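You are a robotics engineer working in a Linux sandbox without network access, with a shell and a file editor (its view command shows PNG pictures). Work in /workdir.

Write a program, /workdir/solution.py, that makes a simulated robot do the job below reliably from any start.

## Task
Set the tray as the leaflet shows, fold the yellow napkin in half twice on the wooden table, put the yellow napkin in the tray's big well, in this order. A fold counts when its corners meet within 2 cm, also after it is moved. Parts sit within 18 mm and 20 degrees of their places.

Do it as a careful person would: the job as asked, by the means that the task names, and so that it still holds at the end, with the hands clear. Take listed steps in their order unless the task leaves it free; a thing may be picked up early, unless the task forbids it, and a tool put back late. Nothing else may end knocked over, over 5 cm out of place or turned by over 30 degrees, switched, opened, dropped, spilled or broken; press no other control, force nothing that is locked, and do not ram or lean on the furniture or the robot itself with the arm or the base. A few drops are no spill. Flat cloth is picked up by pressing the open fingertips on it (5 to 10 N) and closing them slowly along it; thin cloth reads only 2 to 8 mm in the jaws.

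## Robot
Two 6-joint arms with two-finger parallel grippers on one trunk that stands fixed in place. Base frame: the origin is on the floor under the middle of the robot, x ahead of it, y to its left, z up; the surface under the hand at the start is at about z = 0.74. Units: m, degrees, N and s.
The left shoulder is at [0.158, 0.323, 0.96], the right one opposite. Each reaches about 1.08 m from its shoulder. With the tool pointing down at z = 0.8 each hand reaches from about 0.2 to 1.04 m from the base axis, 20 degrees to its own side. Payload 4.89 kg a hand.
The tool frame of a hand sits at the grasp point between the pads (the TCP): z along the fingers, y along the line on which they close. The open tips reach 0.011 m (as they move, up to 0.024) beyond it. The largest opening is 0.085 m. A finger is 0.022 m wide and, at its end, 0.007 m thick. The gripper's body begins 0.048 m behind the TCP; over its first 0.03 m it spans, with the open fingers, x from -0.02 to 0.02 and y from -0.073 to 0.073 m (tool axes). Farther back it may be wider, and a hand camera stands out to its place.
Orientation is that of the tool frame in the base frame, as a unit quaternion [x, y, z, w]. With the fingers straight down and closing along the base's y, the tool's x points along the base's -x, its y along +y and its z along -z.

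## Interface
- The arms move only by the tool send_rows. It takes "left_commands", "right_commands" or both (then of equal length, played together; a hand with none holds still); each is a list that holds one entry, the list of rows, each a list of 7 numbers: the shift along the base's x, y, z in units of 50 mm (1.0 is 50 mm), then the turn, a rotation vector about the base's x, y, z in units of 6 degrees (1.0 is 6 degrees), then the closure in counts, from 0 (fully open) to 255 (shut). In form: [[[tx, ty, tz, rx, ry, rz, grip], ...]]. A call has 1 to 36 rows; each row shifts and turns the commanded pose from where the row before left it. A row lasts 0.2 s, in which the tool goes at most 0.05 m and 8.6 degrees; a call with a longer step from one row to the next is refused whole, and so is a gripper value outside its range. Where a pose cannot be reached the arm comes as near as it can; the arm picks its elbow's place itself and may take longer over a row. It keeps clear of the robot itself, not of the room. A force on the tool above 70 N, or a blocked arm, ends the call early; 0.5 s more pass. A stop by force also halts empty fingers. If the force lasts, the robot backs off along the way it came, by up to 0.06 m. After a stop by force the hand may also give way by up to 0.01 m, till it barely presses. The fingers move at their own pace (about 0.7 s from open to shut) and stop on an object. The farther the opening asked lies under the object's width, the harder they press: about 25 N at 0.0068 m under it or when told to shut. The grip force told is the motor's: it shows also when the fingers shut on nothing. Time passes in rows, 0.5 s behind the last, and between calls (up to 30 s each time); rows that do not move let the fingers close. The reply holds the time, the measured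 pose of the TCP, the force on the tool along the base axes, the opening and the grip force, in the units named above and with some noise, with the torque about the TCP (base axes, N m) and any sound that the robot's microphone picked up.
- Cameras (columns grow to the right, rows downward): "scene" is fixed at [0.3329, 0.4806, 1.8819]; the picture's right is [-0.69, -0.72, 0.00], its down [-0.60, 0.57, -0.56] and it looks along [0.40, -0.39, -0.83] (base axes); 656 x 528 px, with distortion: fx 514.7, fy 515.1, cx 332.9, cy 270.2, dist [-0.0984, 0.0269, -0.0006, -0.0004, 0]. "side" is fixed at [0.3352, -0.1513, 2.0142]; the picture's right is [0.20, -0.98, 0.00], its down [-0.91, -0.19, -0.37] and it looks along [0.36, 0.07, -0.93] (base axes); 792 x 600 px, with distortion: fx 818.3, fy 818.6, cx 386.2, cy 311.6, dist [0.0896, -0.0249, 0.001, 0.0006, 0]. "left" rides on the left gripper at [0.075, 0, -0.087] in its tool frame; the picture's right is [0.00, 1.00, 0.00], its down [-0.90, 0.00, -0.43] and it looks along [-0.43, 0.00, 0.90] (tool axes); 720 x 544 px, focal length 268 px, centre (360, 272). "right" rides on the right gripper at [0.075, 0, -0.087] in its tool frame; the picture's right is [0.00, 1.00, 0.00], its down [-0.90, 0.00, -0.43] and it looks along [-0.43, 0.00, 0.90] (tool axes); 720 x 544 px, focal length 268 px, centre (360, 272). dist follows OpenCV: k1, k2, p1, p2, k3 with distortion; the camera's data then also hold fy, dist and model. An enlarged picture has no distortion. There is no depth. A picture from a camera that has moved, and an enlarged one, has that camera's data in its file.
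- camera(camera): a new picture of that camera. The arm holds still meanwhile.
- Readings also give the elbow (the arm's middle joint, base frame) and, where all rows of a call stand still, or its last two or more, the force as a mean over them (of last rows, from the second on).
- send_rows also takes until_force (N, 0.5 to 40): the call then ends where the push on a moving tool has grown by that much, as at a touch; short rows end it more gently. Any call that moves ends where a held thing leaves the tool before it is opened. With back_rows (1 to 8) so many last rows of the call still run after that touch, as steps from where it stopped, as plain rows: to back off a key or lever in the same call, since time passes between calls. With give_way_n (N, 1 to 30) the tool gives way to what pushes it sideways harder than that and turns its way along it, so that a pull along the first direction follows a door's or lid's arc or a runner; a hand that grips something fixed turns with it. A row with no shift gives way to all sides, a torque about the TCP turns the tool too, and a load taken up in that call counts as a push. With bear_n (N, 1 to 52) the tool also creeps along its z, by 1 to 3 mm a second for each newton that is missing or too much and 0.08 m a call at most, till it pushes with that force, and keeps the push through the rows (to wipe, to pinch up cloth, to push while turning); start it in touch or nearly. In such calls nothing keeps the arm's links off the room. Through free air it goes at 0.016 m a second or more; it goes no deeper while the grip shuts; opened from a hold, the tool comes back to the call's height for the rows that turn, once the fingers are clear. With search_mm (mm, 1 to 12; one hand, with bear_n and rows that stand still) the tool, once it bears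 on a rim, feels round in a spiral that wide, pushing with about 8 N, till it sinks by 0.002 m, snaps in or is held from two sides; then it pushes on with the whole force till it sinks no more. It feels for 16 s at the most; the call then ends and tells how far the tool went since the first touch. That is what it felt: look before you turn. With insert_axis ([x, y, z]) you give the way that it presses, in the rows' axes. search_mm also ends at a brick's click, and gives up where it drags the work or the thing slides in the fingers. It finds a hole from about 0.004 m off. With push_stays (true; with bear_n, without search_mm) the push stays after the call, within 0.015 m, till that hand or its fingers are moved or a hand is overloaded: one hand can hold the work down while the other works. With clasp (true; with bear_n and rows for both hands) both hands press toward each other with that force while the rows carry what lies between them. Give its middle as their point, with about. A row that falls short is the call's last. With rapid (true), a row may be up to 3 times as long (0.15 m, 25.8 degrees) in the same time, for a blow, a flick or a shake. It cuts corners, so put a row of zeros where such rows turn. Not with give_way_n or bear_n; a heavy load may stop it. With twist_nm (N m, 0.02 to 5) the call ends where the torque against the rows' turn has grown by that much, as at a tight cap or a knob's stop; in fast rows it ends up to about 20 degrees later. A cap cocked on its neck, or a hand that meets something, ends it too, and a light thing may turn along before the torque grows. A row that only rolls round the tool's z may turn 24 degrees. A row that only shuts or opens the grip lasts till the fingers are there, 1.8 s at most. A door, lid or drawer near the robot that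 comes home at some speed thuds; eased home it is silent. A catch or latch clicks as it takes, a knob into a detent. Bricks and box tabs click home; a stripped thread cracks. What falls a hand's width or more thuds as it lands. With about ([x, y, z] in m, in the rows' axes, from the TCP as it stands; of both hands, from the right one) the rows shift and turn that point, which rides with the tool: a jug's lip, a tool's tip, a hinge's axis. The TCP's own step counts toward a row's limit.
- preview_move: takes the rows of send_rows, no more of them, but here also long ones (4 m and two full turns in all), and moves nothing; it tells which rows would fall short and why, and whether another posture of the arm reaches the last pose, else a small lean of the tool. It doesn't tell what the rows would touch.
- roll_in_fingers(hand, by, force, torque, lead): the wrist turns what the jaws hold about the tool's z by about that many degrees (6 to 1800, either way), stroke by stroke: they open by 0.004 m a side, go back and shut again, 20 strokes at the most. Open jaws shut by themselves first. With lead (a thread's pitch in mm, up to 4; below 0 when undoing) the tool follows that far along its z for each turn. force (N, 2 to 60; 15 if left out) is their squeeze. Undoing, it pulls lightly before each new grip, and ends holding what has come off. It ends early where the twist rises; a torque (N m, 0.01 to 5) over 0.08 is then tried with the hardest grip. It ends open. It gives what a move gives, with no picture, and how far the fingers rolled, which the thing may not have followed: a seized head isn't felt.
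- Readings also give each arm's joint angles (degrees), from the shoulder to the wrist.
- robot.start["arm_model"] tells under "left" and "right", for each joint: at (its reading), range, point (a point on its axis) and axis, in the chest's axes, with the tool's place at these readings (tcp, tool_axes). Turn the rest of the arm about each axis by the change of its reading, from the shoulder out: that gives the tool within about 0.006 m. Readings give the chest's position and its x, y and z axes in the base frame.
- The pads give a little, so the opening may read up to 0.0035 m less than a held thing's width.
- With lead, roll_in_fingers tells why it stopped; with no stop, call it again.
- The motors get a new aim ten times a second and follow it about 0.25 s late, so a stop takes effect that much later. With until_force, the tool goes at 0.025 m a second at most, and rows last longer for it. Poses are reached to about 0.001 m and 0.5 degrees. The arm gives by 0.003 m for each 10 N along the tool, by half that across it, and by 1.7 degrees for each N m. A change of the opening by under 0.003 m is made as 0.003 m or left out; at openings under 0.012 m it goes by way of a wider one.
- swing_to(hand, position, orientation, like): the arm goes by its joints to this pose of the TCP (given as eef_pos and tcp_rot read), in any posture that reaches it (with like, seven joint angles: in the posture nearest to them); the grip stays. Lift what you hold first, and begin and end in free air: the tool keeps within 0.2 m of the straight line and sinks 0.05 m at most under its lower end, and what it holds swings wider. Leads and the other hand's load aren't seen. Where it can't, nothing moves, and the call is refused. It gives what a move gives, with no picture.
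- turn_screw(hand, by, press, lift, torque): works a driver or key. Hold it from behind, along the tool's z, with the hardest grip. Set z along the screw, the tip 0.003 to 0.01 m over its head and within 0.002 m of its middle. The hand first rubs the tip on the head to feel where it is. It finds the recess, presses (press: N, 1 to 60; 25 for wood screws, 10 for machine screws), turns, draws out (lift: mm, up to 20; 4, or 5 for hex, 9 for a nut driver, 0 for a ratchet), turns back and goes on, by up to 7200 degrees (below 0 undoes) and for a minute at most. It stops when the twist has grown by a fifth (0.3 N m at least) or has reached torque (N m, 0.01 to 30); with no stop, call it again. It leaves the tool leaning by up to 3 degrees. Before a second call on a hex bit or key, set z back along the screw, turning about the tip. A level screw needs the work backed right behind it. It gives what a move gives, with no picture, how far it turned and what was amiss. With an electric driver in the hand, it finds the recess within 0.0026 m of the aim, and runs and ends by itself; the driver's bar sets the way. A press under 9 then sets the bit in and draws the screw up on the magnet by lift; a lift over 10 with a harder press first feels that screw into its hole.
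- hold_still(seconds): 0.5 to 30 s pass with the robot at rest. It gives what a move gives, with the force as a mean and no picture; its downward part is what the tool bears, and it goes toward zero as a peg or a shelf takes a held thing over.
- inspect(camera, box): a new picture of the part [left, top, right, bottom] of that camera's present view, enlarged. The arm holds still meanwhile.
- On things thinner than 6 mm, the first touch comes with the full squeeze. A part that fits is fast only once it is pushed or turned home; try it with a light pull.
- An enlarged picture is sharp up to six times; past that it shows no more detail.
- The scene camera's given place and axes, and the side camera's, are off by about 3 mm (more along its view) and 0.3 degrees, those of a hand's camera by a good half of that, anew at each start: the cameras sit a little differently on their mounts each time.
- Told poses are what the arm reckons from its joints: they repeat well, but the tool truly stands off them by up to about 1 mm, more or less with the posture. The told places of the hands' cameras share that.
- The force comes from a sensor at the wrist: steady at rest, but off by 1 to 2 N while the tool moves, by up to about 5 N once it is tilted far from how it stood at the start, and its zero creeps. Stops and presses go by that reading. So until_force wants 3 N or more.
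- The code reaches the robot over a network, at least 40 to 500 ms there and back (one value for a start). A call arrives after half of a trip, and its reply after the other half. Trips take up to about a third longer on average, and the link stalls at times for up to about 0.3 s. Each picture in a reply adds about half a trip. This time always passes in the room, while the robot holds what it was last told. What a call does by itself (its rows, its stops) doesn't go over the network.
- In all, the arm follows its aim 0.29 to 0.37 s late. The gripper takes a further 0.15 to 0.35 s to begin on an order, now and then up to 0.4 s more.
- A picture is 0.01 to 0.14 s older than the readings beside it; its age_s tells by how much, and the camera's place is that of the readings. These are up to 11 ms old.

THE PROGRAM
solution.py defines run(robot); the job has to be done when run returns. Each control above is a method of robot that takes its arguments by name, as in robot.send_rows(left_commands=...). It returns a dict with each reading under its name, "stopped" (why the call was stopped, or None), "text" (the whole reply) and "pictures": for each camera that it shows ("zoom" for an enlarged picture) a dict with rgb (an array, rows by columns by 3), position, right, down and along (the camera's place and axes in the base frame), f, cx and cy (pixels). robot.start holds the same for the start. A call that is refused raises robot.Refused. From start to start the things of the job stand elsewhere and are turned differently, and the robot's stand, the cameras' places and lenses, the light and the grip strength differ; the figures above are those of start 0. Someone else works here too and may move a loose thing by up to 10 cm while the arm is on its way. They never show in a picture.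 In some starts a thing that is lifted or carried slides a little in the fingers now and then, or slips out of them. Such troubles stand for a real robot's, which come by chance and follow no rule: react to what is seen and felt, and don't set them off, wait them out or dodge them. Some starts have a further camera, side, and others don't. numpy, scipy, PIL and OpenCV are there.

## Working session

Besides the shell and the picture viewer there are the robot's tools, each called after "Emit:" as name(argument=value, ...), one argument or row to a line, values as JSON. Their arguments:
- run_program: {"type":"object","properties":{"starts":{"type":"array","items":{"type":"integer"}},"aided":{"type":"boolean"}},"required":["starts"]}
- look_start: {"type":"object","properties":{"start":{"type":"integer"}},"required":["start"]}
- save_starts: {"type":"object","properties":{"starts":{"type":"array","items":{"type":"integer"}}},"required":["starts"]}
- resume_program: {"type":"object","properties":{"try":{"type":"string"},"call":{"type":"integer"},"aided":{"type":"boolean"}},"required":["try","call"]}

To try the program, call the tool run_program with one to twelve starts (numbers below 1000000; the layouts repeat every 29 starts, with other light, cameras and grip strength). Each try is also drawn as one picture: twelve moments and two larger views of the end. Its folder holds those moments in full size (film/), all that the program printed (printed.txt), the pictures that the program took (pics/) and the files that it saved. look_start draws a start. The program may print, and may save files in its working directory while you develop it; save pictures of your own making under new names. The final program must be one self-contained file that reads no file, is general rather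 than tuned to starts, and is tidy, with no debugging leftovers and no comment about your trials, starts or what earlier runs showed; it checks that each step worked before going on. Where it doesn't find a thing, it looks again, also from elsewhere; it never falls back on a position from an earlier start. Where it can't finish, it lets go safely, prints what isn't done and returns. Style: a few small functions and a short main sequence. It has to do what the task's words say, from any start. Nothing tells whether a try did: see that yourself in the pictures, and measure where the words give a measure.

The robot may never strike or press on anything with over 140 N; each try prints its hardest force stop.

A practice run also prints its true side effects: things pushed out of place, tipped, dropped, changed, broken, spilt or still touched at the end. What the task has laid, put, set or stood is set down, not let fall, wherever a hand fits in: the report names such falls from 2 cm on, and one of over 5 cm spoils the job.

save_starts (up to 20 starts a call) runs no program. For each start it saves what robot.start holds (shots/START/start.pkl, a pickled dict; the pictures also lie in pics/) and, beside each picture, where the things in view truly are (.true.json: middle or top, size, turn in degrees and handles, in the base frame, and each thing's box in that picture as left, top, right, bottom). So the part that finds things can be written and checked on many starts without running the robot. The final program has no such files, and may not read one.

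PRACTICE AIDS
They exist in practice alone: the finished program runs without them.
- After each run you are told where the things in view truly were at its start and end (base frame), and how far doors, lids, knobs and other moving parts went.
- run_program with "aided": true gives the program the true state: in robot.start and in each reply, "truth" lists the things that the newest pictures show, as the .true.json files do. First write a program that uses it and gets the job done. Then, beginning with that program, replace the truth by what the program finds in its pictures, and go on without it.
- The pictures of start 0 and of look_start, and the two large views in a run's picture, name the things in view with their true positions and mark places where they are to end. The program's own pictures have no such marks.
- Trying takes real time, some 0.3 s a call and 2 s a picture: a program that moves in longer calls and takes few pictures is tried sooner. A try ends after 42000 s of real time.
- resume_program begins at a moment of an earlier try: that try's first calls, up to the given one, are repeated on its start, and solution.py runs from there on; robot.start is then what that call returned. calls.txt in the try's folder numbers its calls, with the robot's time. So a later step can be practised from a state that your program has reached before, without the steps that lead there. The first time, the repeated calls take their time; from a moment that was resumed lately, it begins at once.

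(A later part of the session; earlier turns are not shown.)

```bash
cd /workdir; ls; cat mk.sh; wc -l src/*.py; cat src/1_arms.py src/2_sight.py
```

```text
cm.py
data.py
dev
edit1.py
ev.py
ev2.py
ev3.py
ev4.py
ev5.py
ev6.py
ev7.py
ev8.py
fe.py
geo.py
ik.py
ik2.py
last.py
lay.py
lg.py
mk.sh
mont.py
nt.sh
oa.py
oc.py
ol.py
pics
pv.py
runs
sh.py
shots
so.py
so2.py
solution.py
sq.py
src
src_032
start0
tr.py
tv.py
#!/bin/sh
# ./mk.sh [dev files]: traced build;  ./mk.sh final: the plain program
cd /workdir
if [ "$1" = final ]; then cat src/*.py > solution.py; else cat src/*.py $(for m in "$@"; do echo dev/$m.py; done) dev/wrap.py > solution.py; fi
python -c "import solution"
  212 src/1_arms.py
  199 src/2_sight.py
  181 src/3_room.py
  304 src/4_tray.py
  363 src/5_napkin.py
   18 src/6_main.py
 1277 total
"""Sets the dessert tray as its leaflet shows, folds the napkin twice and lays it in the big well."""
from dataclasses import dataclass
from itertools import product

import cv2
import numpy as np
from scipy.ndimage import map_coordinates
from scipy.spatial.transform import Rotation

HANDS = ("left", "right")
TABLE_Z = 0.74
FLOOR_Z = 0.745
OPEN = 0.085
HOVER = 0.1


class Trouble(Exception):
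    """A step that cannot be finished."""


# ---------------------------------------------------------------- geometry
# A place is [x, y, yaw]. A hand's pose is [x, y, z, yaw, lean x, lean y]: it looks toward yaw,
# closes across it, and its fingers point away from straight down by the lean vector (degrees).

def unit(angle):
    return np.stack([np.cos(np.radians(angle)), np.sin(np.radians(angle))], -1)


def bearing(vector):
    return float(np.degrees(np.arctan2(vector[1], vector[0])))


def wrap(angle, period=360.0):
    return (angle + period / 2) % period - period / 2


def norm(vector):
    return np.linalg.norm(vector, axis=-1)


def ramp(value, low, high):
    return np.clip((value - low) / (high - low), 0.0, 1.0)


def lifted(xy, z):
    return np.concatenate([xy, np.broadcast_to(z, np.shape(xy)[:-1])[..., None]], -1)


def grid(middle, half, step):
    steps = np.arange(-round(half / step), round(half / step) + 1) * step
    return np.stack(np.meshgrid(steps, steps), -1).reshape(-1, 2) + middle[:2]


def from_frame(place, points):
    """Points given as (ahead, left) of a place, in the base frame."""
    return place[:2] + np.asarray(points) @ unit(place[2] + np.array([0, 90]))


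def moved(place, ahead=0.0, left=0.0, turn=0.0):
    return np.array([*from_frame(place, [ahead, left]), place[2] + turn])


def to_frame(place, points):
    return (np.asarray(points)[..., :2] - place[:2]) @ unit(place[2] + np.array([0, 90])).T


def rotation(pose):
    lean = Rotation.from_rotvec([pose[5], -pose[4], 0.0], degrees=True)
    return lean * Rotation.from_euler("z", pose[3], degrees=True) * Rotation.from_quat([0, 1, 0, 0])


def pose_of(place, turn):
    along = turn.apply([0, 0, 1])
    lean = along[:2] / max(norm(along[:2]), 1e-9) * np.degrees(np.arccos(np.clip(-along[2], -1, 1)))
    spin = Rotation.from_rotvec([-lean[1], lean[0], 0.0], degrees=True) * turn
    return np.array([*place, bearing(spin.apply([-1, 0, 0])), *lean])


def shifted(pose, dz=0.0, dxy=(0.0, 0.0)):
    return pose + np.array([*dxy, dz, 0.0, 0.0, 0.0])


def tip_length(width):
    """How far the fingertips reach beyond the TCP at this opening."""
    return np.sqrt(0.057 ** 2 - (width / 2 - 0.0055) ** 2) - 0.0325


def tip_pose(xy, z, yaw, lean, width):
    """The pose that has the fingertips round xy with their lowest corner at height z."""
    pose = np.array([*xy, z, yaw, *lean], float)
    x, y, along = rotation(pose).as_matrix().T
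    pose[:2] -= (tip_length(width) - 0.005) * along[:2]
    pose[2] += -tip_length(width) * along[2] + 0.011 * abs(x[2]) + (width / 2 + 0.007) * abs(y[2])
    return pose


def hand_balls(pose, width):
    """Balls (centres, radii) that cover the fingers, the gripper, its camera and the wrist."""
    tip = tip_length(width)
    balls = [(0, 0, -0.085, 0.04), (0, 0, -0.13, 0.045), (0, 0, -0.18, 0.05), (0, 0, -0.24, 0.06), (0.08, 0, -0.095, 0.03)]
    for side in (1, -1):
        balls += [(0, side * (width / 2 + 0.002), tip - 0.008, 0.011), (0, side * (width / 2 + 0.008), tip - 0.035, 0.015),
                  (0, side * (width / 4 + 0.032), -0.04, 0.018), (0, side * 0.053, -0.065, 0.02)]
    balls = np.array(balls)
    return pose[:3] + rotation(pose).apply(balls[:, :3]), balls[:, 3]


# ---------------------------------------------------------------- arms

class Arms:
    """Moves the two arms and keeps their newest readings."""

    def __init__(self, robot):
        self.robot, self.reply = robot, robot.start
        chest = np.array(robot.start["chest position"])
        self.base = {"left": chest + [0.06, 0.42, 0], "right": chest + [0.06, -0.42, 0]}
        self.opening = {hand: self.width(hand) for hand in HANDS}

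    def width(self, hand):
        return self.reply[hand + "_gripper_width"]

    def outward(self, hand, xy):
        return bearing(xy[:2] - self.base[hand][:2])

    def pose(self, hand):
        return pose_of(self.reply[hand + "_eef_pos"], Rotation.from_quat(self.reply[hand + "_tcp_rot"]))

    def _posture(self, hand, pose):
        """The arm's bearing, and its stretch from the shoulder to the first wrist joint."""
        along = rotation(pose).apply([0, 0, 1])
        wrist = pose[:3] - 0.242 * along - self.base[hand]
        aside = np.degrees(np.arcsin(min(1.0, 0.134 / norm(wrist[:2]))))
        pan = bearing(wrist) + (aside if hand == "left" else -aside)
        link = np.array([-along[2], along[:2] @ unit(pan)])
        return pan, norm([wrist[:2] @ unit(pan), wrist[2]] - 0.1 * link / norm(link))

    def reaches(self, hand, pose):
        pan, stretch = self._posture(hand, pose)
        return 0.25 < stretch < 0.806 and abs(wrap(pose[3] - pan)) < 160

    def within_reach(self, hand, pose):
        """The pose, drawn toward the shoulder as far as the arm needs it."""
        for _ in range(4):
            excess = self._posture(hand, pose)[1] - 0.809
            if excess <= 0:
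                break
            pose = shifted(pose, 0, -excess * unit(self.outward(hand, pose)))
        return pose

    def _unwound(self, hand, pose):
        pan = self._posture(hand, pose)[0]
        return np.array([*pose[:3], pan + wrap(pose[3] - pan), *pose[4:]])

    def send(self, rows, **options):
        """Plays rows of (shift, turn, opening) for each hand; returns why they were stopped, or None."""
        for first in range(0, len(next(iter(rows.values()))), 36):
            commands = {hand + "_commands": [[[*map(float, shift / 0.05), *map(float, turn / 6),
                                               float(np.clip(255 * (1 - width / OPEN), 0, 255))]
                                              for shift, turn, width in steps[first:first + 36]]] for hand, steps in rows.items()}
            self.reply = self.robot.send_rows(**commands, **options)
            if self.reply["stopped"]:
                break
        return self.reply["stopped"]

    def move(self, ways, speed=0.2, opening=None, **options):
        """Takes each hand through its list of poses, the hands in step; returns why it was stopped, or None."""
        if opening is not None:
            self.opening.update({hand: opening for hand in ways})
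        ways = {hand: np.array([self._unwound(hand, pose) for pose in [self.pose(hand), *(self.within_reach(hand, p) for p in way)]])
                for hand, way in ways.items()}
        legs = np.abs([np.diff(way, axis=0) for way in ways.values()])
        need = np.maximum(norm(legs[..., :3]) / (0.2 * speed), (legs[..., 3] + norm(legs[..., 4:])) / 8).max(0)
        marks = np.concatenate([[0], np.cumsum(np.maximum(np.ceil(need), 1))])
        rows = {}
        for hand, way in ways.items():
            poses = np.array([np.interp(np.arange(marks[-1] + 1), marks, column) for column in way.T]).T
            poses = [poses[0], *(self.within_reach(hand, pose) for pose in poses[1:])]
            rows[hand] = [(b[:3] - a[:3], (rotation(b) * rotation(a).inv()).as_rotvec(degrees=True), self.opening[hand])
                          for a, b in zip(poses, poses[1:])]
        stopped = self.send(rows, **options)
        if not stopped and any(norm(self.pose(hand)[:3] - way[-1, :3]) > 0.012 for hand, way in ways.items()):
            return "the arm fell short"
        return stopped

    def go(self, ways, speed=0.2, opening=None):
        """A move through free air, which has to arrive."""
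        stopped = self.move(ways, speed, opening)
        if stopped:
            raise Trouble(stopped)

    def rise(self, hands):
        self.go({hand: [shifted(self.pose(hand), 0.02), shifted(self.pose(hand), HOVER)] for hand in hands}, 0.12)

    def jaws(self, hands, width, shift=(0.0, 0.0), steps=1, **options):
        """Brings the fingers to this opening while the hands shift by so much."""
        self.opening.update({hand: width for hand in hands})
        return self.send({hand: [(np.array([*shift, 0.0]) / steps, np.zeros(3), w)
                                 for w in np.linspace(self.width(hand), width, steps + 1)[1:]] for hand in hands}, **options)

    def view(self, camera):
        return View(self.robot.camera(camera=camera)["pictures"][camera])

    def view_pose(self, hand, xy, height, yaw=None):
        """A pose whose camera, this high over the table, has xy in the clear part of its picture."""
        yaw = self.outward(hand, xy) if yaw is None else yaw
        for pitch in range(0, 35, 5):
            pose = np.array([0, 0, 0, yaw, *(pitch * unit(yaw))], float)
            camera = [*(xy - height * np.tan(np.radians(pitch + 5)) * unit(yaw)), TABLE_Z + height]
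            pose[:3] = camera - rotation(pose).apply([0.075, 0, -0.087])
            if self.reaches(hand, pose):
                break
        return pose


# ---------------------------------------------------------------- sight

class View:
    """A hand camera's picture as maps of colours, which are judged against the table's wood."""

    def __init__(self, picture):
        self.place = np.array(picture["position"])
        self.axes = np.array([picture["right"], picture["down"], picture["along"]])
        self.focal, self.centre = picture["f"], np.array([picture["cx"], picture["cy"]])
        log = np.log(cv2.GaussianBlur(picture["rgb"].astype(np.float32), (0, 0), 0.7) + 4)
        red, yellow, light = log[..., 0] - log[..., 1], log[..., 1] - log[..., 2], log[..., 1]
        wood = np.array([0.23, 0.36, 5.0])
        for spread in (0.12, 0.08, 0.06, 0.05, 0.05):
            like = (np.hypot(1.5 * (red - wood[0]), yellow - wood[1]) < spread) & (light > 4.2)
            if like.sum() > 500:
                wood = np.median([red[like], yellow[like], light[like]], axis=1)
        red, yellow, light = red - wood[0], yellow - wood[1], light - wood[2]
        fingers = (light < -0.75) & (np.hypot(red + 0.15, yellow + 0.27) < 0.2)
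        fingers[:295] = False
        cloth = ramp(yellow - 2.5 * red, 0.02, 0.11) * ramp(red, -0.25, -0.2) * ramp(yellow, -0.33, -0.27)
        cloth = np.where(log[..., 0] > np.log(254), ramp(abs(yellow), 0.1, 0.18), cloth)
        self.maps = maps = {
            "seen": 1.0 - cv2.dilate(fingers.astype(np.uint8), np.ones((7, 7))),
            "wood": ramp(np.hypot(1.5 * red, yellow), 0.16, 0.1),
            "white": ramp(yellow, -0.08, -0.18) * ramp(red, -0.3, -0.22) * ramp(red, 0.03, -0.04),
            "yellow": ramp(yellow - 2 * red, 0.06, 0.16) * ramp(red, -0.22, -0.15) * ramp(yellow, -0.1, 0.0),
            "green": ramp(red, -0.15, -0.28) * ramp(yellow - red, 0.0, 0.1),
            "orange": ramp(red, 0.08, 0.16) * ramp(yellow, 0.03, 0.13),
            "red": ramp(red - yellow, 0.25, 0.5),
            "blue": ramp(red, -0.16, -0.26) * ramp(yellow, -0.22, -0.34),
            "cloth": ramp(cv2.GaussianBlur(cloth, (0, 0), 1.2), 0.25, 0.6),
            "checks": ramp(yellow, 0.3, 0.45) * ramp(red, 0.2, 0.15)}
        maps["plain"] = 1 - maps["yellow"]
        maps["crumbs"] = np.maximum(maps["green"], maps["orange"])
        creases = cv2.GaussianBlur(cv2.morphologyEx(light, cv2.MORPH_BLACKHAT, np.ones((7, 7))), (0, 0), 1.5)
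        maps["smooth"] = ramp(cv2.dilate(creases, np.ones((3, 3))), 0.06, 0.04)

    def at(self, colour, points):
        """The colour's share (0 to 1) where these points of the room show; 0 outside the picture."""
        rays = (points - self.place) @ self.axes.T
        pixels = rays[..., :2] / np.maximum(rays[..., 2:], 1e-3) * self.focal + self.centre
        return map_coordinates(self.maps[colour], [pixels[..., 1], pixels[..., 0]], order=1)

    def cast(self, xy, height, foot=TABLE_Z):
        """Where a point this high over the level foot seems to lie on that level."""
        return self.place[:2] + (xy - self.place[:2]) * (self.place[2] - foot) / (self.place[2] - foot - height)


def circle(radius, z, middle=(0.0, 0.0)):
    """An outline: rows of x, y, z and the outward normal."""
    normals = unit(np.arange(28) * 360 / 28)
    return np.c_[lifted(radius * normals + middle, z), normals]


def tilted_circle(radius, z, tilt):
    outline = circle(radius, z)
    outline[:, [0, 2]] = [0, z] + outline[:, :1] * unit(tilt)
    return outline


def oblong(length, width, z, middle=(0.0, 0.0), slope=0.0):
    rows = []
    for side, (out, span) in enumerate([(length, width), (width, length)] * 2):
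        for along in np.linspace(-0.42, 0.42, max(4, round(20 * span / (length + width)))):
            x, y = unit(90 * side) * out / 2 + unit(90 * side + 90) * span * along
            rows.append([x + middle[0], y + middle[1], z + slope * (x + length / 2), *unit(90 * side)])
    return np.array(rows)


@dataclass
class Shape:
    """How a thing looks: outlines at some heights, their colour, and spots with the least share of a colour."""
    outlines: list
    colour: str
    marks: list
    good: float
    period: int = 0
    blur: float = 0.005

    def _score(self, view, places, foot, margin):
        """How well the thing would match the view at each place, from 0 to 1."""
        turn = np.exp(1j * np.radians(places[:, 2:]))

        def turned(xy):
            points = (xy[:, 0] + 1j * xy[:, 1]) * turn
            return np.stack([points.real, points.imag], -1)

        normals = turned(self.outlines[0][:, 3:])
        casts = np.array([view.cast(turned(o) + places[:, None, :2], o[:, 2:3], foot) for o in self.outlines])
        edge = np.take_along_axis(casts, (casts * normals).sum(-1).argmax(0)[None, ..., None], 0)[0]
        inner, outer = lifted(edge - margin * normals, foot), lifted(edge + margin * normals, foot)
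        seen = view.at("seen", inner) * view.at("seen", outer)
        contrast = (view.at(self.colour, inner) - view.at(self.colour, outer)) * seen
        score = contrast.sum(1) / np.maximum(seen.sum(1), 0.5 * seen.shape[1])
        for spots, colour, share in self.marks:
            spots = lifted(turned(spots) + places[:, None, :2], foot + spots[:, 2])
            seen = view.at("seen", spots)
            found = ((view.at(colour, spots) * seen).sum(1) + 0.5 * share) / (seen.sum(1) + 0.5)
            score *= 0.2 + 0.8 * ramp(found, max(0.0, share - 0.3), share)
        return score

    def score(self, views, places, foot, margin):
        chunks = np.array_split(places, 1 + len(places) // 3000)
        return np.concatenate([np.mean([self._score(view, chunk, foot, margin) for view in views], 0) for chunk in chunks])

    def refine(self, views, place, foot=TABLE_Z):
        """The best match near this place, and its score."""
        pixel = norm(views[0].place - [*place[:2], foot]) / views[0].focal
        swing = np.degrees(1 / norm(self.outlines[0][:, :2]).max()) * (np.arange(-2, 3) if self.period else np.zeros(1))
        for step in self.blur * np.array([0.6, 0.3, 0.15]):
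            places = np.concatenate([lifted(grid(place, 3 * step, step), place[2] + step * turn) for turn in swing])
            scores = self.score(views, places, foot, max(step, 0.3 * self.blur, 1.5 * pixel))
            place = places[scores > scores.max() - 0.004].mean(0)
        return place, scores.max()

    def find(self, views, points, foot=TABLE_Z, yaws=None):
        """The best match among these points, and its score."""
        spots, colour, _ = self.marks[0]
        points = points[np.max([view.at(colour, lifted(points, foot + spots[0, 2])) for view in views], 0) > 0.5]
        if not len(points):
            return None, 0.0
        yaws = np.arange(0.0, max(self.period, 1), 10) if yaws is None else yaws
        places = np.concatenate([lifted(points, yaw) for yaw in yaws])
        order = np.argsort(-self.score(views, places, foot, self.blur))
        return max((self.refine(views, places[k], foot) for k in order[:3]), key=lambda match: match[1])


@dataclass
class Part:
    """A part of the set as it lies: its look (and another for close, slanting views), its size, and how the fingers take it."""
    shape: Shape
    radius: float
    height: float
    width: float
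    opening: float
    tips: float
    turns: tuple = tuple(range(0, 360, 15))
    ahead: float = 0.0
    close: Shape = None


TRAY = Shape([oblong(0.36, 0.22, 0.012)], "blue", [(circle(0.03, 0), "blue", 0.3)], 0.5, 180, 0.012)
MATS = Shape([np.r_[oblong(0.043, 0.063, 0, (0.067, 0)), circle(0.032, 0, (0.13, 0.05)), circle(0.032, 0, (0.13, -0.05))]],
             "orange", [], 0.2, 360)
TABLE = Shape([oblong(0.575, 1.17, 0, (0.2875, 0))], "wood", [(circle(0.005, 0, (0.02, 0)), "seen", 0.01)], 0.3, 360, 0.015)
EDGE = Shape([np.array([[0, left, 0, -1, 0] for left in np.linspace(-0.25, 0.25, 51)])], "wood", [], 0.4, 360, 0.006)
LEAFLET = Shape([oblong(0.11, 0.42, 0, (0.055, 0), 1.37)], "white", [(circle(0.005, 0.02), "white", 0.01)], 0.25, 360, 0.012)
CORNER = Shape([np.array([row for step in np.linspace(0.004, 0.05, 10) for row in ([step, 0, 0.001, 0, -1], [0, step, 0.001, -1, 0])])],
               "cloth", [(circle(0.006, 0.001, (0.014, 0.014)), "cloth", 0.7)], 0.6, 360, 0.008)
PARTS = {
    "glass": Part(Shape([circle(0.021, 0.058)], "white",
                        [(circle(0.012, 0.058), "white", 0.8), (circle(0.025, 0.04), "yellow", 0.2)], 0.5, 0, 0.008),
                  0.028, 0.068, 0.056, 0.08, 0.016),
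    "saucer": Part(Shape([circle(0.03, 0.008), circle(0.028, 0.002)], "white",
                         [(circle(0.015, 0.005), "white", 0.8), (circle(0.024, 0.007), "white", 0.85),
                          (circle(0.033, 0.005), "plain", 0.6)], 0.65),
                   0.03, 0.009, 0.06, 0.08, 0.0015),
    "pot": Part(Shape([circle(0.022, 0.032)], "orange",
                      [(circle(0.008, 0.032), "orange", 0.6), (circle(0.0255, 0.034), "green", 0.3)], 0.55),
                0.027, 0.035, 0.054, 0.078, 0.008,
                close=Shape([circle(0.027, 0.035), circle(0.025, 0.002)], "crumbs",
                            [(circle(0.008, 0.032), "orange", 0.6), (circle(0.025, 0.035), "green", 0.4)], 0.33)),
    "rest": Part(Shape([oblong(0.056, 0.036, 0.012), oblong(0.056, 0.036, 0.002)], "white",
                       [(circle(0.01, 0.007), "white", 0.8), (oblong(0.046, 0.026, 0.009), "white", 0.85),
                        (oblong(0.064, 0.044, 0.007), "plain", 0.6)], 0.65, 180),
                 0.032, 0.013, 0.056, 0.076, 0.003, (90, -90)),
    "lid": Part(Shape([circle(0.027, 0.004)], "green", [(circle(0.012, 0.005), "green", 0.8)], 0.55),
                0.027, 0.026, 0.015, 0.04, 0.014),
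    "spoon": Part(Shape([oblong(0.085, 0.013, 0.011), oblong(0.085, 0.013, 0.002)], "red",
                        [(oblong(0.05, 0.002, 0.008), "red", 0.8), (oblong(0.024, 0.008, 0.005, (0.08, 0)), "white", 0.5)], 0.55, 360),
                  0.012, 0.012, 0.014, 0.034, 0.005, (0, 180), 0.016),
}
# How a part may lie after a fall: the saucer upturned, the rest upturned or on its edge, the lid on its knob.
TOPPLED = {
    "saucer": [Part(Shape(PARTS["saucer"].shape.outlines, "white",
                          [*PARTS["saucer"].shape.marks, (circle(0.0215, 0.008), "smooth", 0.9)], 0.65),
                    0.03, 0.009, 0.06, 0.08, 0.0015)],
    "rest": [Part(Shape(PARTS["rest"].shape.outlines, "white",
                        [*PARTS["rest"].shape.marks, (oblong(0.03, 0.021, 0.012), "smooth", 0.95)], 0.65, 180),
                  0.032, 0.013, 0.056, 0.076, 0.003, (90, -90)),
             Part(Shape([oblong(0.056, 0.013, 0.035), oblong(0.056, 0.013, 0.002)], "white",
                        [(oblong(0.044, 0.004, 0.036), "white", 0.9), (oblong(0.068, 0.026, 0.018), "plain", 0.8)], 0.65, 180),
                  0.029, 0.036, 0.056, 0.076, 0.008, (90, -90))],
    "lid": [Part(Shape([tilted_circle(0.027, 0.019, 39)], "green", [(tilted_circle(0.012, 0.022, 39), "green", 0.8)], 0.5, 360),
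                 0.027, 0.038, 0.054, 0.076, 0.006, (0, 180))],
}
LOOKALIKES = {"saucer": {"glass"}, "rest": {"glass", "saucer"}}
# The leaflet's steps in order: the part, what it stands on, its place on that, and the height of its foot over the tray's floor.
SETTING = {
    "saucer": ("tray", (0.13, 0.05, 0), 0.0),
    "glass": ("saucer", (0, 0, 0), 0.004),
    "pot": ("tray", (0.13, -0.05, 0), 0.0),
    "rest": ("tray", (0.067, 0, 90), 0.0),
    "lid": ("pot", (0, 0, 0), 0.029),
    "spoon": ("rest", (0, 0.01, -90), 0.009),
}
WELL = -0.072
```

```bash
cd /workdir; cat src/3_room.py src/4_tray.py
```

```text
# ---------------------------------------------------------------- the table and what is on it

class Room:
    """What is known of the table and its things, and the ways of the hands between them."""

    def __init__(self, robot):
        self.arms = Arms(robot)
        self.tray = self.table = self.leaflet = self.napkin = None
        self.parts, self.places, self.feet, self.set_down = dict(PARTS), {}, {}, set()
        self.heap, self.misses = np.zeros((0, 2)), []

    def spots(self, step, margin=0.0):
        """A grid over the table top."""
        local = grid(np.array([0.2875, 0.0]), 0.585, step)
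        return from_frame(self.table, local[(abs(local - [0.2875, 0.0]) < np.array([0.2875, 0.585]) - margin).all(1)])

    def ground(self, points, name=None):
        """The height of the table or the tray at these points, or of what the named part is to stand on."""
        levels = np.where((abs(to_frame(self.tray, points)) < [0.18, 0.11]).all(-1), FLOOR_Z, TABLE_Z)
        if name and SETTING[name][0] in self.set_down:
            support, _, rise = SETTING[name]
            levels = np.where(norm(points - self.places[support][:2]) < 0.022, FLOOR_Z + rise, levels)
        return levels

    def discs(self, but=None):
        """The parts as upright discs: x, y, radius and top."""
        discs = [[9.0, 9.0, 0.0, 0.0]]
        for name, place in self.places.items():
            steps = np.arange(-0.04, 0.1, 0.015) if name == "spoon" else [0.0]
            discs += [[*from_frame(place, [step, 0]), self.parts[name].radius, self.feet[name] + self.parts[name].height]
                      for step in steps if name != but]
        return np.array(discs)

    def from_leaflet(self, points):
        ahead, left = to_frame(self.leaflet, points).T
        return np.hypot(np.maximum(0.59 * (points[:, 2] - TABLE_Z) - 0.81 * ahead, 0), np.maximum(abs(left) - 0.21, 0))

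    def from_heap(self, points):
        return norm(points[:, None, :2] - self.heap).min(1, initial=1.0) - 0.012

    def free_round(self, points, but=None):
        """How far the bare table reaches round each point."""
        discs = self.discs(but)
        return np.min([(norm(points[:, None] - discs[:, :2]) - discs[:, 2]).min(1), self.from_heap(points),
                       self.from_leaflet(lifted(points, TABLE_Z)), (abs(to_frame(self.tray, points)) - [0.18, 0.11]).max(1),
                       0.02 + (np.array([0.2875, 0.585]) - abs(to_frame(self.table, points) - [0.2875, 0])).min(1)], 0)

    def clearance(self, pose, width, discs):
        centres, radii = hand_balls(pose, width)
        gaps = np.hypot(np.maximum(norm(centres[:, None, :2] - discs[:, :2]) - discs[:, 2], 0),
                        np.maximum(centres[:, None, 2] - discs[:, 3], 0))
        return (np.minimum(gaps.min(1), self.from_leaflet(centres)) - radii).min()

    def travel(self, hand, goal, opening=None, speed=0.2):
        """Takes a hand to a pose over the things on the table and in front of the leaflet."""
        arms, start = self.arms, self.arms.pose(hand)
        height = max(min(start[2], goal[2]), TABLE_Z + 0.125)
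        way = [shifted(pose, max(0.0, height - pose[2])) for pose in (start, goal)]
        if self.leaflet is not None and norm(start[:2] - goal[:2]) > 0.15:
            front = to_frame(self.table, from_frame(self.leaflet, [[0, 0.21], [0, -0.21]]))[:, 0].min() - 0.05
            way[1:1] = [shifted(pose, 0, -max(0.0, to_frame(self.table, pose)[0] - front) * unit(self.table[2])) for pose in way]
        way = [pose for pose, after in zip(way, [*way[1:], goal]) if norm(pose - after) > 0.002] + [goal]
        arms.go({hand: way}, speed, opening)

    def make_way(self, hand):
        """Parks the other hand: the left one near its shoulder, the right one over the tray."""
        other = HANDS[hand == "left"]
        if other == "left":
            park = np.array([*(self.arms.base["left"] + [0.4, 0.05, 0.08]), 0, 0, 0])
        else:
            park = np.array([*from_frame(self.tray, [-0.15, -0.02]), TABLE_Z + 0.3, self.tray[2], 0, 0])
        if norm(self.arms.pose(other)[:3] - park[:3]) > 0.02:
            self.travel(other, park, OPEN)

    def let_go(self):
        """Sets down on the table whatever the hands still hold, opens them and lifts them clear."""
        arms, ways = self.arms, {}
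        shut = [hand for hand in HANDS if arms.opening[hand] == 0]
        if shut:
            arms.jaws(shut, 0.0)
        holding = [hand for hand in shut if arms.width(hand) > 0.0007]
        for hand in holding:
            pose = arms.pose(hand)
            if pose[2] > TABLE_Z + 0.05:
                pose = shifted(pose, 0, max(0.0, 0.1 - to_frame(self.table, pose)[0]) * unit(self.table[2]))
                ways[hand] = [pose, shifted(pose, TABLE_Z + 0.01 - pose[2])]
        if ways:
            arms.move(ways, 0.025, until_force=5)
        for hand in holding:
            arms.jaws([hand], min(OPEN, arms.width(hand) + 0.025))
        for hand in HANDS:
            pose = arms.pose(hand)
            if pose[2] < TABLE_Z + HOVER:
                back = pose + [*(-0.04 * rotation(pose).apply([0, 0, 1])), 0, 0, 0]
                arms.move({hand: [back, np.array([*back[:2], TABLE_Z + 0.15, back[3], 0, 0])]}, 0.1)

    def nearer_hand(self, xy):
        return min(HANDS, key=lambda hand: norm(xy - self.arms.base[hand][:2]))

    def look(self, xy, height, hand=None, yaw=None):
        """A view of xy, from the nearer hand unless one is named."""
        hand = hand or self.nearer_hand(xy)
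        self.make_way(hand)
        self.travel(hand, self.arms.view_pose(hand, xy, height, yaw), OPEN)
        return self.arms.view(hand)

    def find_tray(self):
        """Finds the tray, and which way round it stands."""
        for camera in ("right", "scene", "left", "right", "scene"):
            place, score = TRAY.find([self.arms.view(camera)], grid(self.arms.base["right"] + [0.5, 0, 0], 0.7, 0.015), FLOOR_Z)
            if score < TRAY.good:
                continue
            view = self.look(place[:2], 0.4, "right")
            place, score = TRAY.find([view], grid(place, 0.15, 0.01), FLOOR_Z)
            if score > 0.8:
                matches = [MATS.refine([view], place + [0, 0, half], FLOOR_Z)[1] for half in (0, 180)]
                if max(matches) > MATS.good:
                    self.tray = place + [0, 0, 180 * np.argmax(matches)]
                    return view
        raise Trouble("the tray was not found")

    def survey(self):
        """Finds the tray, the table, the leaflet, the napkin and the parts."""
        views = [self.find_tray()]
        for aim in ((-0.09, 0.33), (-0.04, 0.66), (-0.15, 0.15), (0.05, 0.45)):
            views.append(self.look(from_frame(self.tray, aim), 0.42, yaw=self.tray[2]))
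            if len(views) < 3:
                continue
            yaws = self.tray[2] + np.arange(-20, 21, 4)
            table, sure = TABLE.find(views, from_frame(self.tray, grid(np.array([-0.25, 0.3]), 0.21, 0.015)), yaws=yaws[3:-3])
            leaflet, surer = LEAFLET.find(views, from_frame(self.tray, grid(np.array([0.2, 0.35]), 0.3, 0.015)), yaws=yaws)
            if sure > TABLE.good and surer > LEAFLET.good:
                self.table, self.leaflet = table, leaflet
                self.spot_heap(views[1])
                for name in PARTS:
                    self.spot(name, views, self.spots(0.005))
                return
        raise Trouble("the table or the leaflet was not found")

    def spot_heap(self, view):
        """Notes where the crumpled napkin lies."""
        points = self.spots(0.004)
        points = points[view.at("checks", lifted(points, TABLE_Z + 0.005)) > 0.5]
        points = points[self.from_leaflet(lifted(points, TABLE_Z)) > 0]
        self.napkin = np.median(points, 0) if len(points) else from_frame(self.table, [0.15, 0])
        if len(points):
            points = points[norm(points - self.napkin) < 0.18]
            self.heap = np.unique(np.round(points / 0.015), axis=0) * 0.015

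    def spot(self, name, views, points, toppled=False):
        """Notes at which of these points the views show a part, and how it lies; tells whether they do."""
        matches, points = [], points[self.from_leaflet(lifted(points, TABLE_Z)) > 0]
        levels = self.ground(points, name)
        for view, foot in product(views, np.unique(levels)):
            clear = levels == foot
            for other in LOOKALIKES.get(name, set()) & set(self.places):
                clear &= norm(points - view.cast(self.places[other][:2], 0.8 * PARTS[other].height)) > 0.03
            for part in [PARTS[name], *TOPPLED.get(name, [])] if toppled else [self.parts[name]]:
                place, score = part.shape.find([view], points[clear], foot)
                if score > part.shape.good:
                    worth = score + 0.03 * len(part.shape.marks) - norm(place[:2] - view.place[:2])
                    matches.append((worth, part, place))
        if matches:
            _, self.parts[name], self.places[name] = max(matches, key=lambda match: match[0])
            self.feet[name] = float(self.ground(self.places[name][:2], name))
        return bool(matches)

    def seek(self, name, last=None):
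        """Looks for a part round its last place and then all over the table; a second, closer look has to confirm it."""
        self.set_down.discard(name)
        aims = [] if last is None else [last[:2]]
        aims += [from_frame(self.table, aim) for aim in ((0.15, 0.3), (0.4, 0.4), (0.2, 0), (0.12, 0.5), (0.25, -0.3), (0.3, 0.2))]
        for aim in aims:
            self.places.pop(name, None)
            if self.spot(name, [self.look(aim, 0.36)], self.spots(0.005), True):
                place = self.places.pop(name)
                if self.spot(name, [self.look(place[:2], 0.24)], grid(place, 0.024, 0.003), True):
                    return
        raise Trouble(f"the {name} was not found")


# ---------------------------------------------------------------- setting the tray

@dataclass
class Grip:
    """How a hand holds a part: its yaw against the part's, and its lean ahead and aside."""
    name: str
    part: Part
    hand: str
    turn: float
    pitch: float
    roll: float = 0.0

    def pose(self, place, foot):
        yaw = place[2] + self.turn
        return tip_pose(from_frame(place, [self.part.ahead, 0]), foot + self.part.tips, yaw,
                        self.pitch * unit(yaw) + self.roll * unit(yaw + 90), self.part.width)

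    def resembles(self, other):
        return (self.name, self.hand) == (other.name, other.hand) and abs(wrap(self.turn - other.turn, 180)) < 35

    def holds(self, arms):
        return abs(arms.width(self.hand) - self.part.width) < 0.005


def toppled(room, name):
    return room.parts[name] is not PARTS[name]


def aim_for(room, name):
    """The place and foot height that the leaflet gives a part; a toppled one first goes into the empty well."""
    if toppled(room, name):
        return moved(room.tray, WELL, 0.04, 100 - room.parts[name].turns[0]), FLOOR_Z
    support, (ahead, left, turn), rise = SETTING[name]
    origin = room.tray if support == "tray" else np.array([*room.places[support][:2], room.tray[2]])
    return moved(origin, ahead, left, turn), FLOOR_Z + rise


def strain(room, grip, place, foot, discs):
    """How awkward this grip is at this place; infinite where the hand cannot get there."""
    pose = grip.pose(place, foot)
    wrist = pose[:3] - 0.242 * rotation(pose).apply([0, 0, 1])
    if not room.arms.reaches(grip.hand, shifted(pose, 0.025)) or to_frame(room.tray, wrist)[1] < -0.09:
        return np.inf
    opening = grip.part.opening
    gap = room.clearance(pose, opening, discs)
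    cloth = room.from_heap(from_frame(pose[[0, 1, 3]], [[0, opening / 2], [0, -opening / 2]])).min()
    twist = abs(wrap(pose[3] - room.arms.outward(grip.hand, pose)))
    tight = np.inf if gap < -0.006 else 2500 * max(0.0, 0.012 - gap) + 30 * ramp(cloth, 0.02, 0.0)
    return grip.pitch + 4 * abs(grip.roll) + 0.05 * twist + tight


def grips(room, name, hand, place, foot, leans):
    """The hand's possible grips of a part with their strains, the easiest first."""
    discs = room.discs(but=name)
    options = [Grip(name, room.parts[name], hand, turn, *lean) for turn, lean in product(room.parts[name].turns, leans)]
    strains = [strain(room, grip, place, foot, discs) + 20 * sum(map(grip.resembles, room.misses)) for grip in options]
    return [(strains[k], options[k]) for k in np.argsort(strains) if strains[k] < np.inf]


def easiest_way(room, grip, aim, foot):
    """Of the aim's turns that look alike, the one at which the grip is easiest, with its strain."""
    discs = room.discs(but=grip.name)
    discs = discs[norm(discs[:, :2] - aim[:2]) > 0.02] if foot > TABLE_Z else discs
    aims = [aim + [0, 0, turn] for turn in range(0, 360, grip.part.shape.period or 15)]
    return min(((strain(room, grip, place, foot, discs), place) for place in aims), key=lambda way: way[0])


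def direct_plan(room, name, place, foot):
    """The right hand's easiest way to take a part from this place to the tray: strain, grip and aim."""
    aim, aim_foot = aim_for(room, name)
    plans = [(np.inf, None, None)]
    for pitch in (0, 10, 20):
        for cost, grip in grips(room, name, "right", place, foot, [(pitch, 0)])[:2]:
            more, turned = easiest_way(room, grip, aim, aim_foot)
            plans.append((cost + more, grip, turned))
    return min(plans, key=lambda plan: plan[0])


def relay_plan(room, name):
    """A grip and a free spot of the table, for a part that cannot go to the tray in one move."""
    leans = list(product((0, 10, 20, 26, 32), (0, 4, -4) if name in ("saucer", "rest") else (0, 8, -8, 16, -16)))
    options = [option for hand in HANDS for option in grips(room, name, hand, room.places[name], room.feet[name], leans)[:2]]
    spots = room.spots(0.02, 0.05)
    free = room.free_round(spots) - (0.06 if name == "spoon" else 0.03)
    for _, grip in sorted(options, key=lambda option: option[0]):
        far = np.max([norm(spots - room.arms.base[hand][:2]) for hand in (grip.hand, "right")], 0)
        plans = []
        for k in [k for k in np.argsort(np.maximum(far, 0.88) - np.minimum(free, 0.05)) if free[k] > 0.008][:12]:
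            for turn in (0, 180) if grip.part.shape.period else (0,):
                spot = np.array([*spots[k], room.arms.outward("right", spots[k]) + grip.part.turns[0] + turn])
                cost, spot = easiest_way(room, grip, spot, TABLE_Z)
                if cost < np.inf and (name != "spoon" or room.free_round(from_frame(spot, [[0.085, 0]]))[0] > 0.025):
                    plans.append((cost + direct_plan(room, name, spot, TABLE_Z)[0], tuple(spot)))
            if plans and min(plans)[0] < 60:
                break
        if plans and min(plans)[0] < np.inf:
            return grip, np.array(min(plans)[1])
    return None, None


def draw_nearer(room, name):
    """Presses a fingertip on a flat part that no grip can reach, and slides it toward the robot."""
    arms, place, discs, ways = room.arms, room.places[name], room.discs(but=name), []
    for hand, lean, yaw, swerve in product(HANDS, (0, 20, 30, 38, 46), range(0, 360, 30), (0, 30, -30)):
        out = arms.outward(hand, place)
        pose = tip_pose(place[:2], TABLE_Z + room.parts[name].height, out + yaw, lean * unit(out), 0.0)
        if arms.reaches(hand, shifted(pose, 0.01)) and hand_balls(pose, 0.0)[0][4, 2] > TABLE_Z + 0.05:
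            track = -np.outer((0.0, 0.03, 0.06, 0.09), unit(out + swerve))
            gap = min(room.clearance(shifted(pose, 0, step), 0.0, discs) for step in track)
            free = room.free_round(place[:2] + track[1:], but=name).min() - room.parts[name].radius
            ways.append((min(gap, 0.015) + min(free, 0.015) - 0.0001 * (lean + abs(swerve)), gap, hand, pose, track[-1]))
    _, gap, hand, pose, shift = max(ways, key=lambda way: way[0], default=(0, -1, 0, 0, 0))
    if gap < -0.006 or name not in ("saucer", "rest", "spoon") or room.feet[name] > TABLE_Z:
        raise Trouble(f"no hand can take the {name}")
    room.make_way(hand)
    room.travel(hand, shifted(pose, HOVER), 0.0)
    arms.go({hand: [shifted(pose, 0.05), shifted(pose, 0.008)]}, 0.1)
    arms.move({hand: [shifted(pose, -0.012)]}, 0.02, until_force=4)
    arms.move({hand: [shifted(arms.pose(hand), 0, shift)]}, 0.04)
    arms.rise([hand])
    room.seek(name, place[:2] + shift)


def sighted(room, view, name, place, foot):
    """The part's exact place if the view shows it at about this one, else None."""
    for shape in filter(None, (room.parts[name].shape, room.parts[name].close)):
        match, score = shape.refine([view], shape.refine([view], place, foot)[0], foot)
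        if score > shape.good:
            break
    return match if score > 0.4 * shape.good else None


def find_again(room, name, view):
    """Searches for a part that is not where it was thought to be, in this view first."""
    room.set_down.discard(name)
    if not room.spot(name, [view], grid(room.places[name], 0.14, 0.004)):
        room.seek(name, room.places[name])


def relocate(room, name, view):
    """Notes where a part that was set down truly is."""
    place = sighted(room, view, name, room.places[name], room.feet[name])
    if place is None:
        find_again(room, name, view)
    else:
        room.places[name] = place


def pick(room, grip):
    """Closes in on a part, looking again at each height; tells whether it is held."""
    arms, hand, name, part = room.arms, grip.hand, grip.name, grip.part
    planned, foot = room.places[name], room.feet[name]
    room.make_way(hand)
    room.travel(hand, shifted(grip.pose(planned, foot), HOVER), part.opening)
    for rise in (part.height - part.tips + 0.012, 0.0, None):
        view = arms.view(hand)
        place = sighted(room, view, name, room.places[name], foot)
        if place is None or norm(place[:2] - room.places[name][:2]) > (0.015 if rise else 0.01 + 0.15 * part.height):
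            break
        if rise is None:
            arms.jaws([hand], 0.0)
            if grip.holds(arms):
                room.misses.clear()
                return True
            arms.jaws([hand], part.opening)
            break
        room.places[name] = place
        pose = shifted(grip.pose(place, foot), rise)
        arms.move({hand: [pose]}, 0.12) if rise else arms.move({hand: [pose]}, 0.025, until_force=5)
        if norm(arms.pose(hand)[:3] - pose[:3]) > 0.005:
            break
    arms.go({hand: [shifted(arms.pose(hand), 0.02), shifted(grip.pose(planned, foot), HOVER)]}, 0.12)
    room.misses.append(grip)
    find_again(room, name, arms.view(hand))
    return False


def follow_tray(room, view):
    """Takes note if the tray, with what is on it, stands elsewhere than was thought."""
    place, score = TRAY.find([view], grid(room.tray, 0.15, 0.015), FLOOR_Z, room.tray[2] + np.arange(-30, 31, 6))
    if score > max(0.8, TRAY.score([view], room.tray[None], FLOOR_Z, TRAY.blur)[0] + 0.3):
        for name in (name for name in room.places if room.feet[name] > TABLE_Z):
            old = room.places[name]
            room.places[name] = np.array([*from_frame(place, to_frame(room.tray, old)), old[2] + place[2] - room.tray[2]])
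        room.tray = place


def seat(arms, hand, pose, recessed):
    """Lowers the held part till it touches; where it lands on a rim, feels round for the recess."""
    steps = [(0, 0), (1, 0), (-1, 0), (0, 1), (0, -1), (2, 0), (-2, 0), (1, 1), (-1, -1), (1, -1), (-1, 1), (3, 0), (-3, 0), (0, 0)]
    for step in steps:
        aim = shifted(pose, 0, 0.003 * np.array(step) @ unit(pose[3] + np.array([0, 90])))
        arms.move({hand: [np.array([*arms.pose(hand)[:2], pose[2] + 0.011, *pose[3:]]), shifted(aim, 0.011)]}, 0.06)
        arms.move({hand: [shifted(aim, -0.008)]}, 0.012, until_force=3.5)
        if not recessed or arms.pose(hand)[2] < pose[2] + 0.002:
            return


def carry(room, grip, aim, foot):
    """Takes the held part to the aim and sets it down by touch."""
    arms, hand, name = room.arms, grip.hand, grip.name
    start = arms.pose(hand)
    high = start[2] - grip.pose(room.places[name], room.feet[name])[2]
    room.set_down.discard(name)
    arms.go({hand: [shifted(start, 0.03), shifted(start, HOVER)]}, 0.12)
    room.travel(hand, shifted(grip.pose(aim, foot), HOVER), speed=0.16)
    view, pose = arms.view(hand), grip.pose(aim, foot)
    offset = arms.pose(hand) - pose
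    held = sighted(room, view, name, aim + [*offset[:2], 0], foot + offset[2] - high)
    slide = 0.0 if held is None else (held[:2] - aim[:2] - offset[:2]) @ unit(pose[3])
    if foot > TABLE_Z:
        before = aim_for(room, name)[0]
        follow_tray(room, view)
        aim = aim + aim_for(room, name)[0] - before
    pose = shifted(grip.pose(aim, foot), high, -slide * unit(pose[3]))
    arms.go({hand: [shifted(pose, 0.06), shifted(pose, 0.02)]}, 0.12)
    seat(arms, hand, pose, foot > FLOOR_Z)
    if not grip.holds(arms):
        raise Trouble(f"the {name} has slipped out")
    room.places[name], room.feet[name] = aim, foot
    room.set_down.add(name)
    arms.jaws([hand], min(grip.part.opening, grip.part.width + 0.016))
    arms.go({hand: [shifted(arms.pose(hand), 0.04), shifted(pose, HOVER)]}, 0.15)
    relocate(room, name, arms.view(hand))


def tip_over(room, grip):
    """Lifts a toppled part, gives it a quarter turn between the fingers' line and sets it down again."""
    arms, hand, name = room.arms, grip.hand, grip.name
    start, middle = arms.pose(hand), lifted(room.places[name][:2], room.feet[name] + grip.part.height / 2)
    held, poses = rotation(start).inv().apply(middle - start[:3]), []
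    for pitch in np.linspace(grip.pitch, 35, 5):
        pose = np.array([0, 0, 0, start[3], *(pitch * unit(start[3]))])
        poses.append(pose + [*(lifted(middle[:2], FLOOR_Z + 0.045) - rotation(pose).apply(held)), 0, 0, 0])
    arms.go({hand: poses}, 0.08)
    arms.move({hand: [shifted(poses[-1], -0.042)]}, 0.015, until_force=3.5)
    arms.jaws([hand], grip.part.opening, steps=4)
    arms.rise([hand])
    room.seek(name, middle)


def in_place(room, name, tolerance):
    if name not in room.set_down or room.feet[name] == TABLE_Z or toppled(room, name):
        return False
    miss, period = room.places[name] - aim_for(room, name)[0], PARTS[name].shape.period
    return norm(miss[:2]) < tolerance and (not period or abs(wrap(miss[2], period)) < 8)


def bring(room, name):
    """Takes a part to its place on the tray, or a step nearer to it if it cannot go there in one move."""
    part, place, (aim, foot) = room.parts[name], room.places[name], aim_for(room, name)
    askew, turn = min((abs(wrap(place[2] + turn - aim[2] - part.turns[0])), turn) for turn in part.turns)
    if toppled(room, name) and norm(place[:2] - aim[:2]) < 0.02 and askew < 15:
        grip = Grip(name, part, "right", turn, -62)
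        if pick(room, grip):
            tip_over(room, grip)
        return
    cost, grip, aim = direct_plan(room, name, place, room.feet[name])
    if cost > 75:
        (grip, aim), foot = relay_plan(room, name), TABLE_Z
    if grip is None:
        draw_nearer(room, name)
    elif pick(room, grip):
        carry(room, grip, aim, foot)


def look_over(room):
    """Notes where the tray and the topmost parts on it truly are."""
    view = room.look(from_frame(room.tray, [0.08, 0]), 0.25, "right")
    follow_tray(room, view)
    for name in sorted(room.set_down - {SETTING[top][0] for top in room.set_down}):
        relocate(room, name, view)


def set_part(room, name):
    """Goes on with a part till it is seen in its place, or till it has been lost and found again."""
    for _ in range(9):
        if name not in room.places:
            room.seek(name)
        try:
            bring(room, name)
        except Trouble as trouble:
            print("Trying again:", trouble)
            last = min((room.arms.pose(hand) for hand in HANDS), key=lambda pose: pose[2])
            room.let_go()
            room.seek(name, last)
            return
        if in_place(room, name, 0.009):
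            return
    raise Trouble(f"the {name} could not be brought to its place")


def set_tray(room):
    """Sets, in the leaflet's order, the parts that are not in their places, and looks the tray over after each."""
    for _ in range(len(SETTING) + 8):
        if room.set_down:
            look_over(room)
        astray = [name for name in SETTING if not in_place(room, name, 0.014)]
        if not astray:
            return
        set_part(room, astray[0])
    raise Trouble(f"the {astray[0]} would not stay in its place")
```

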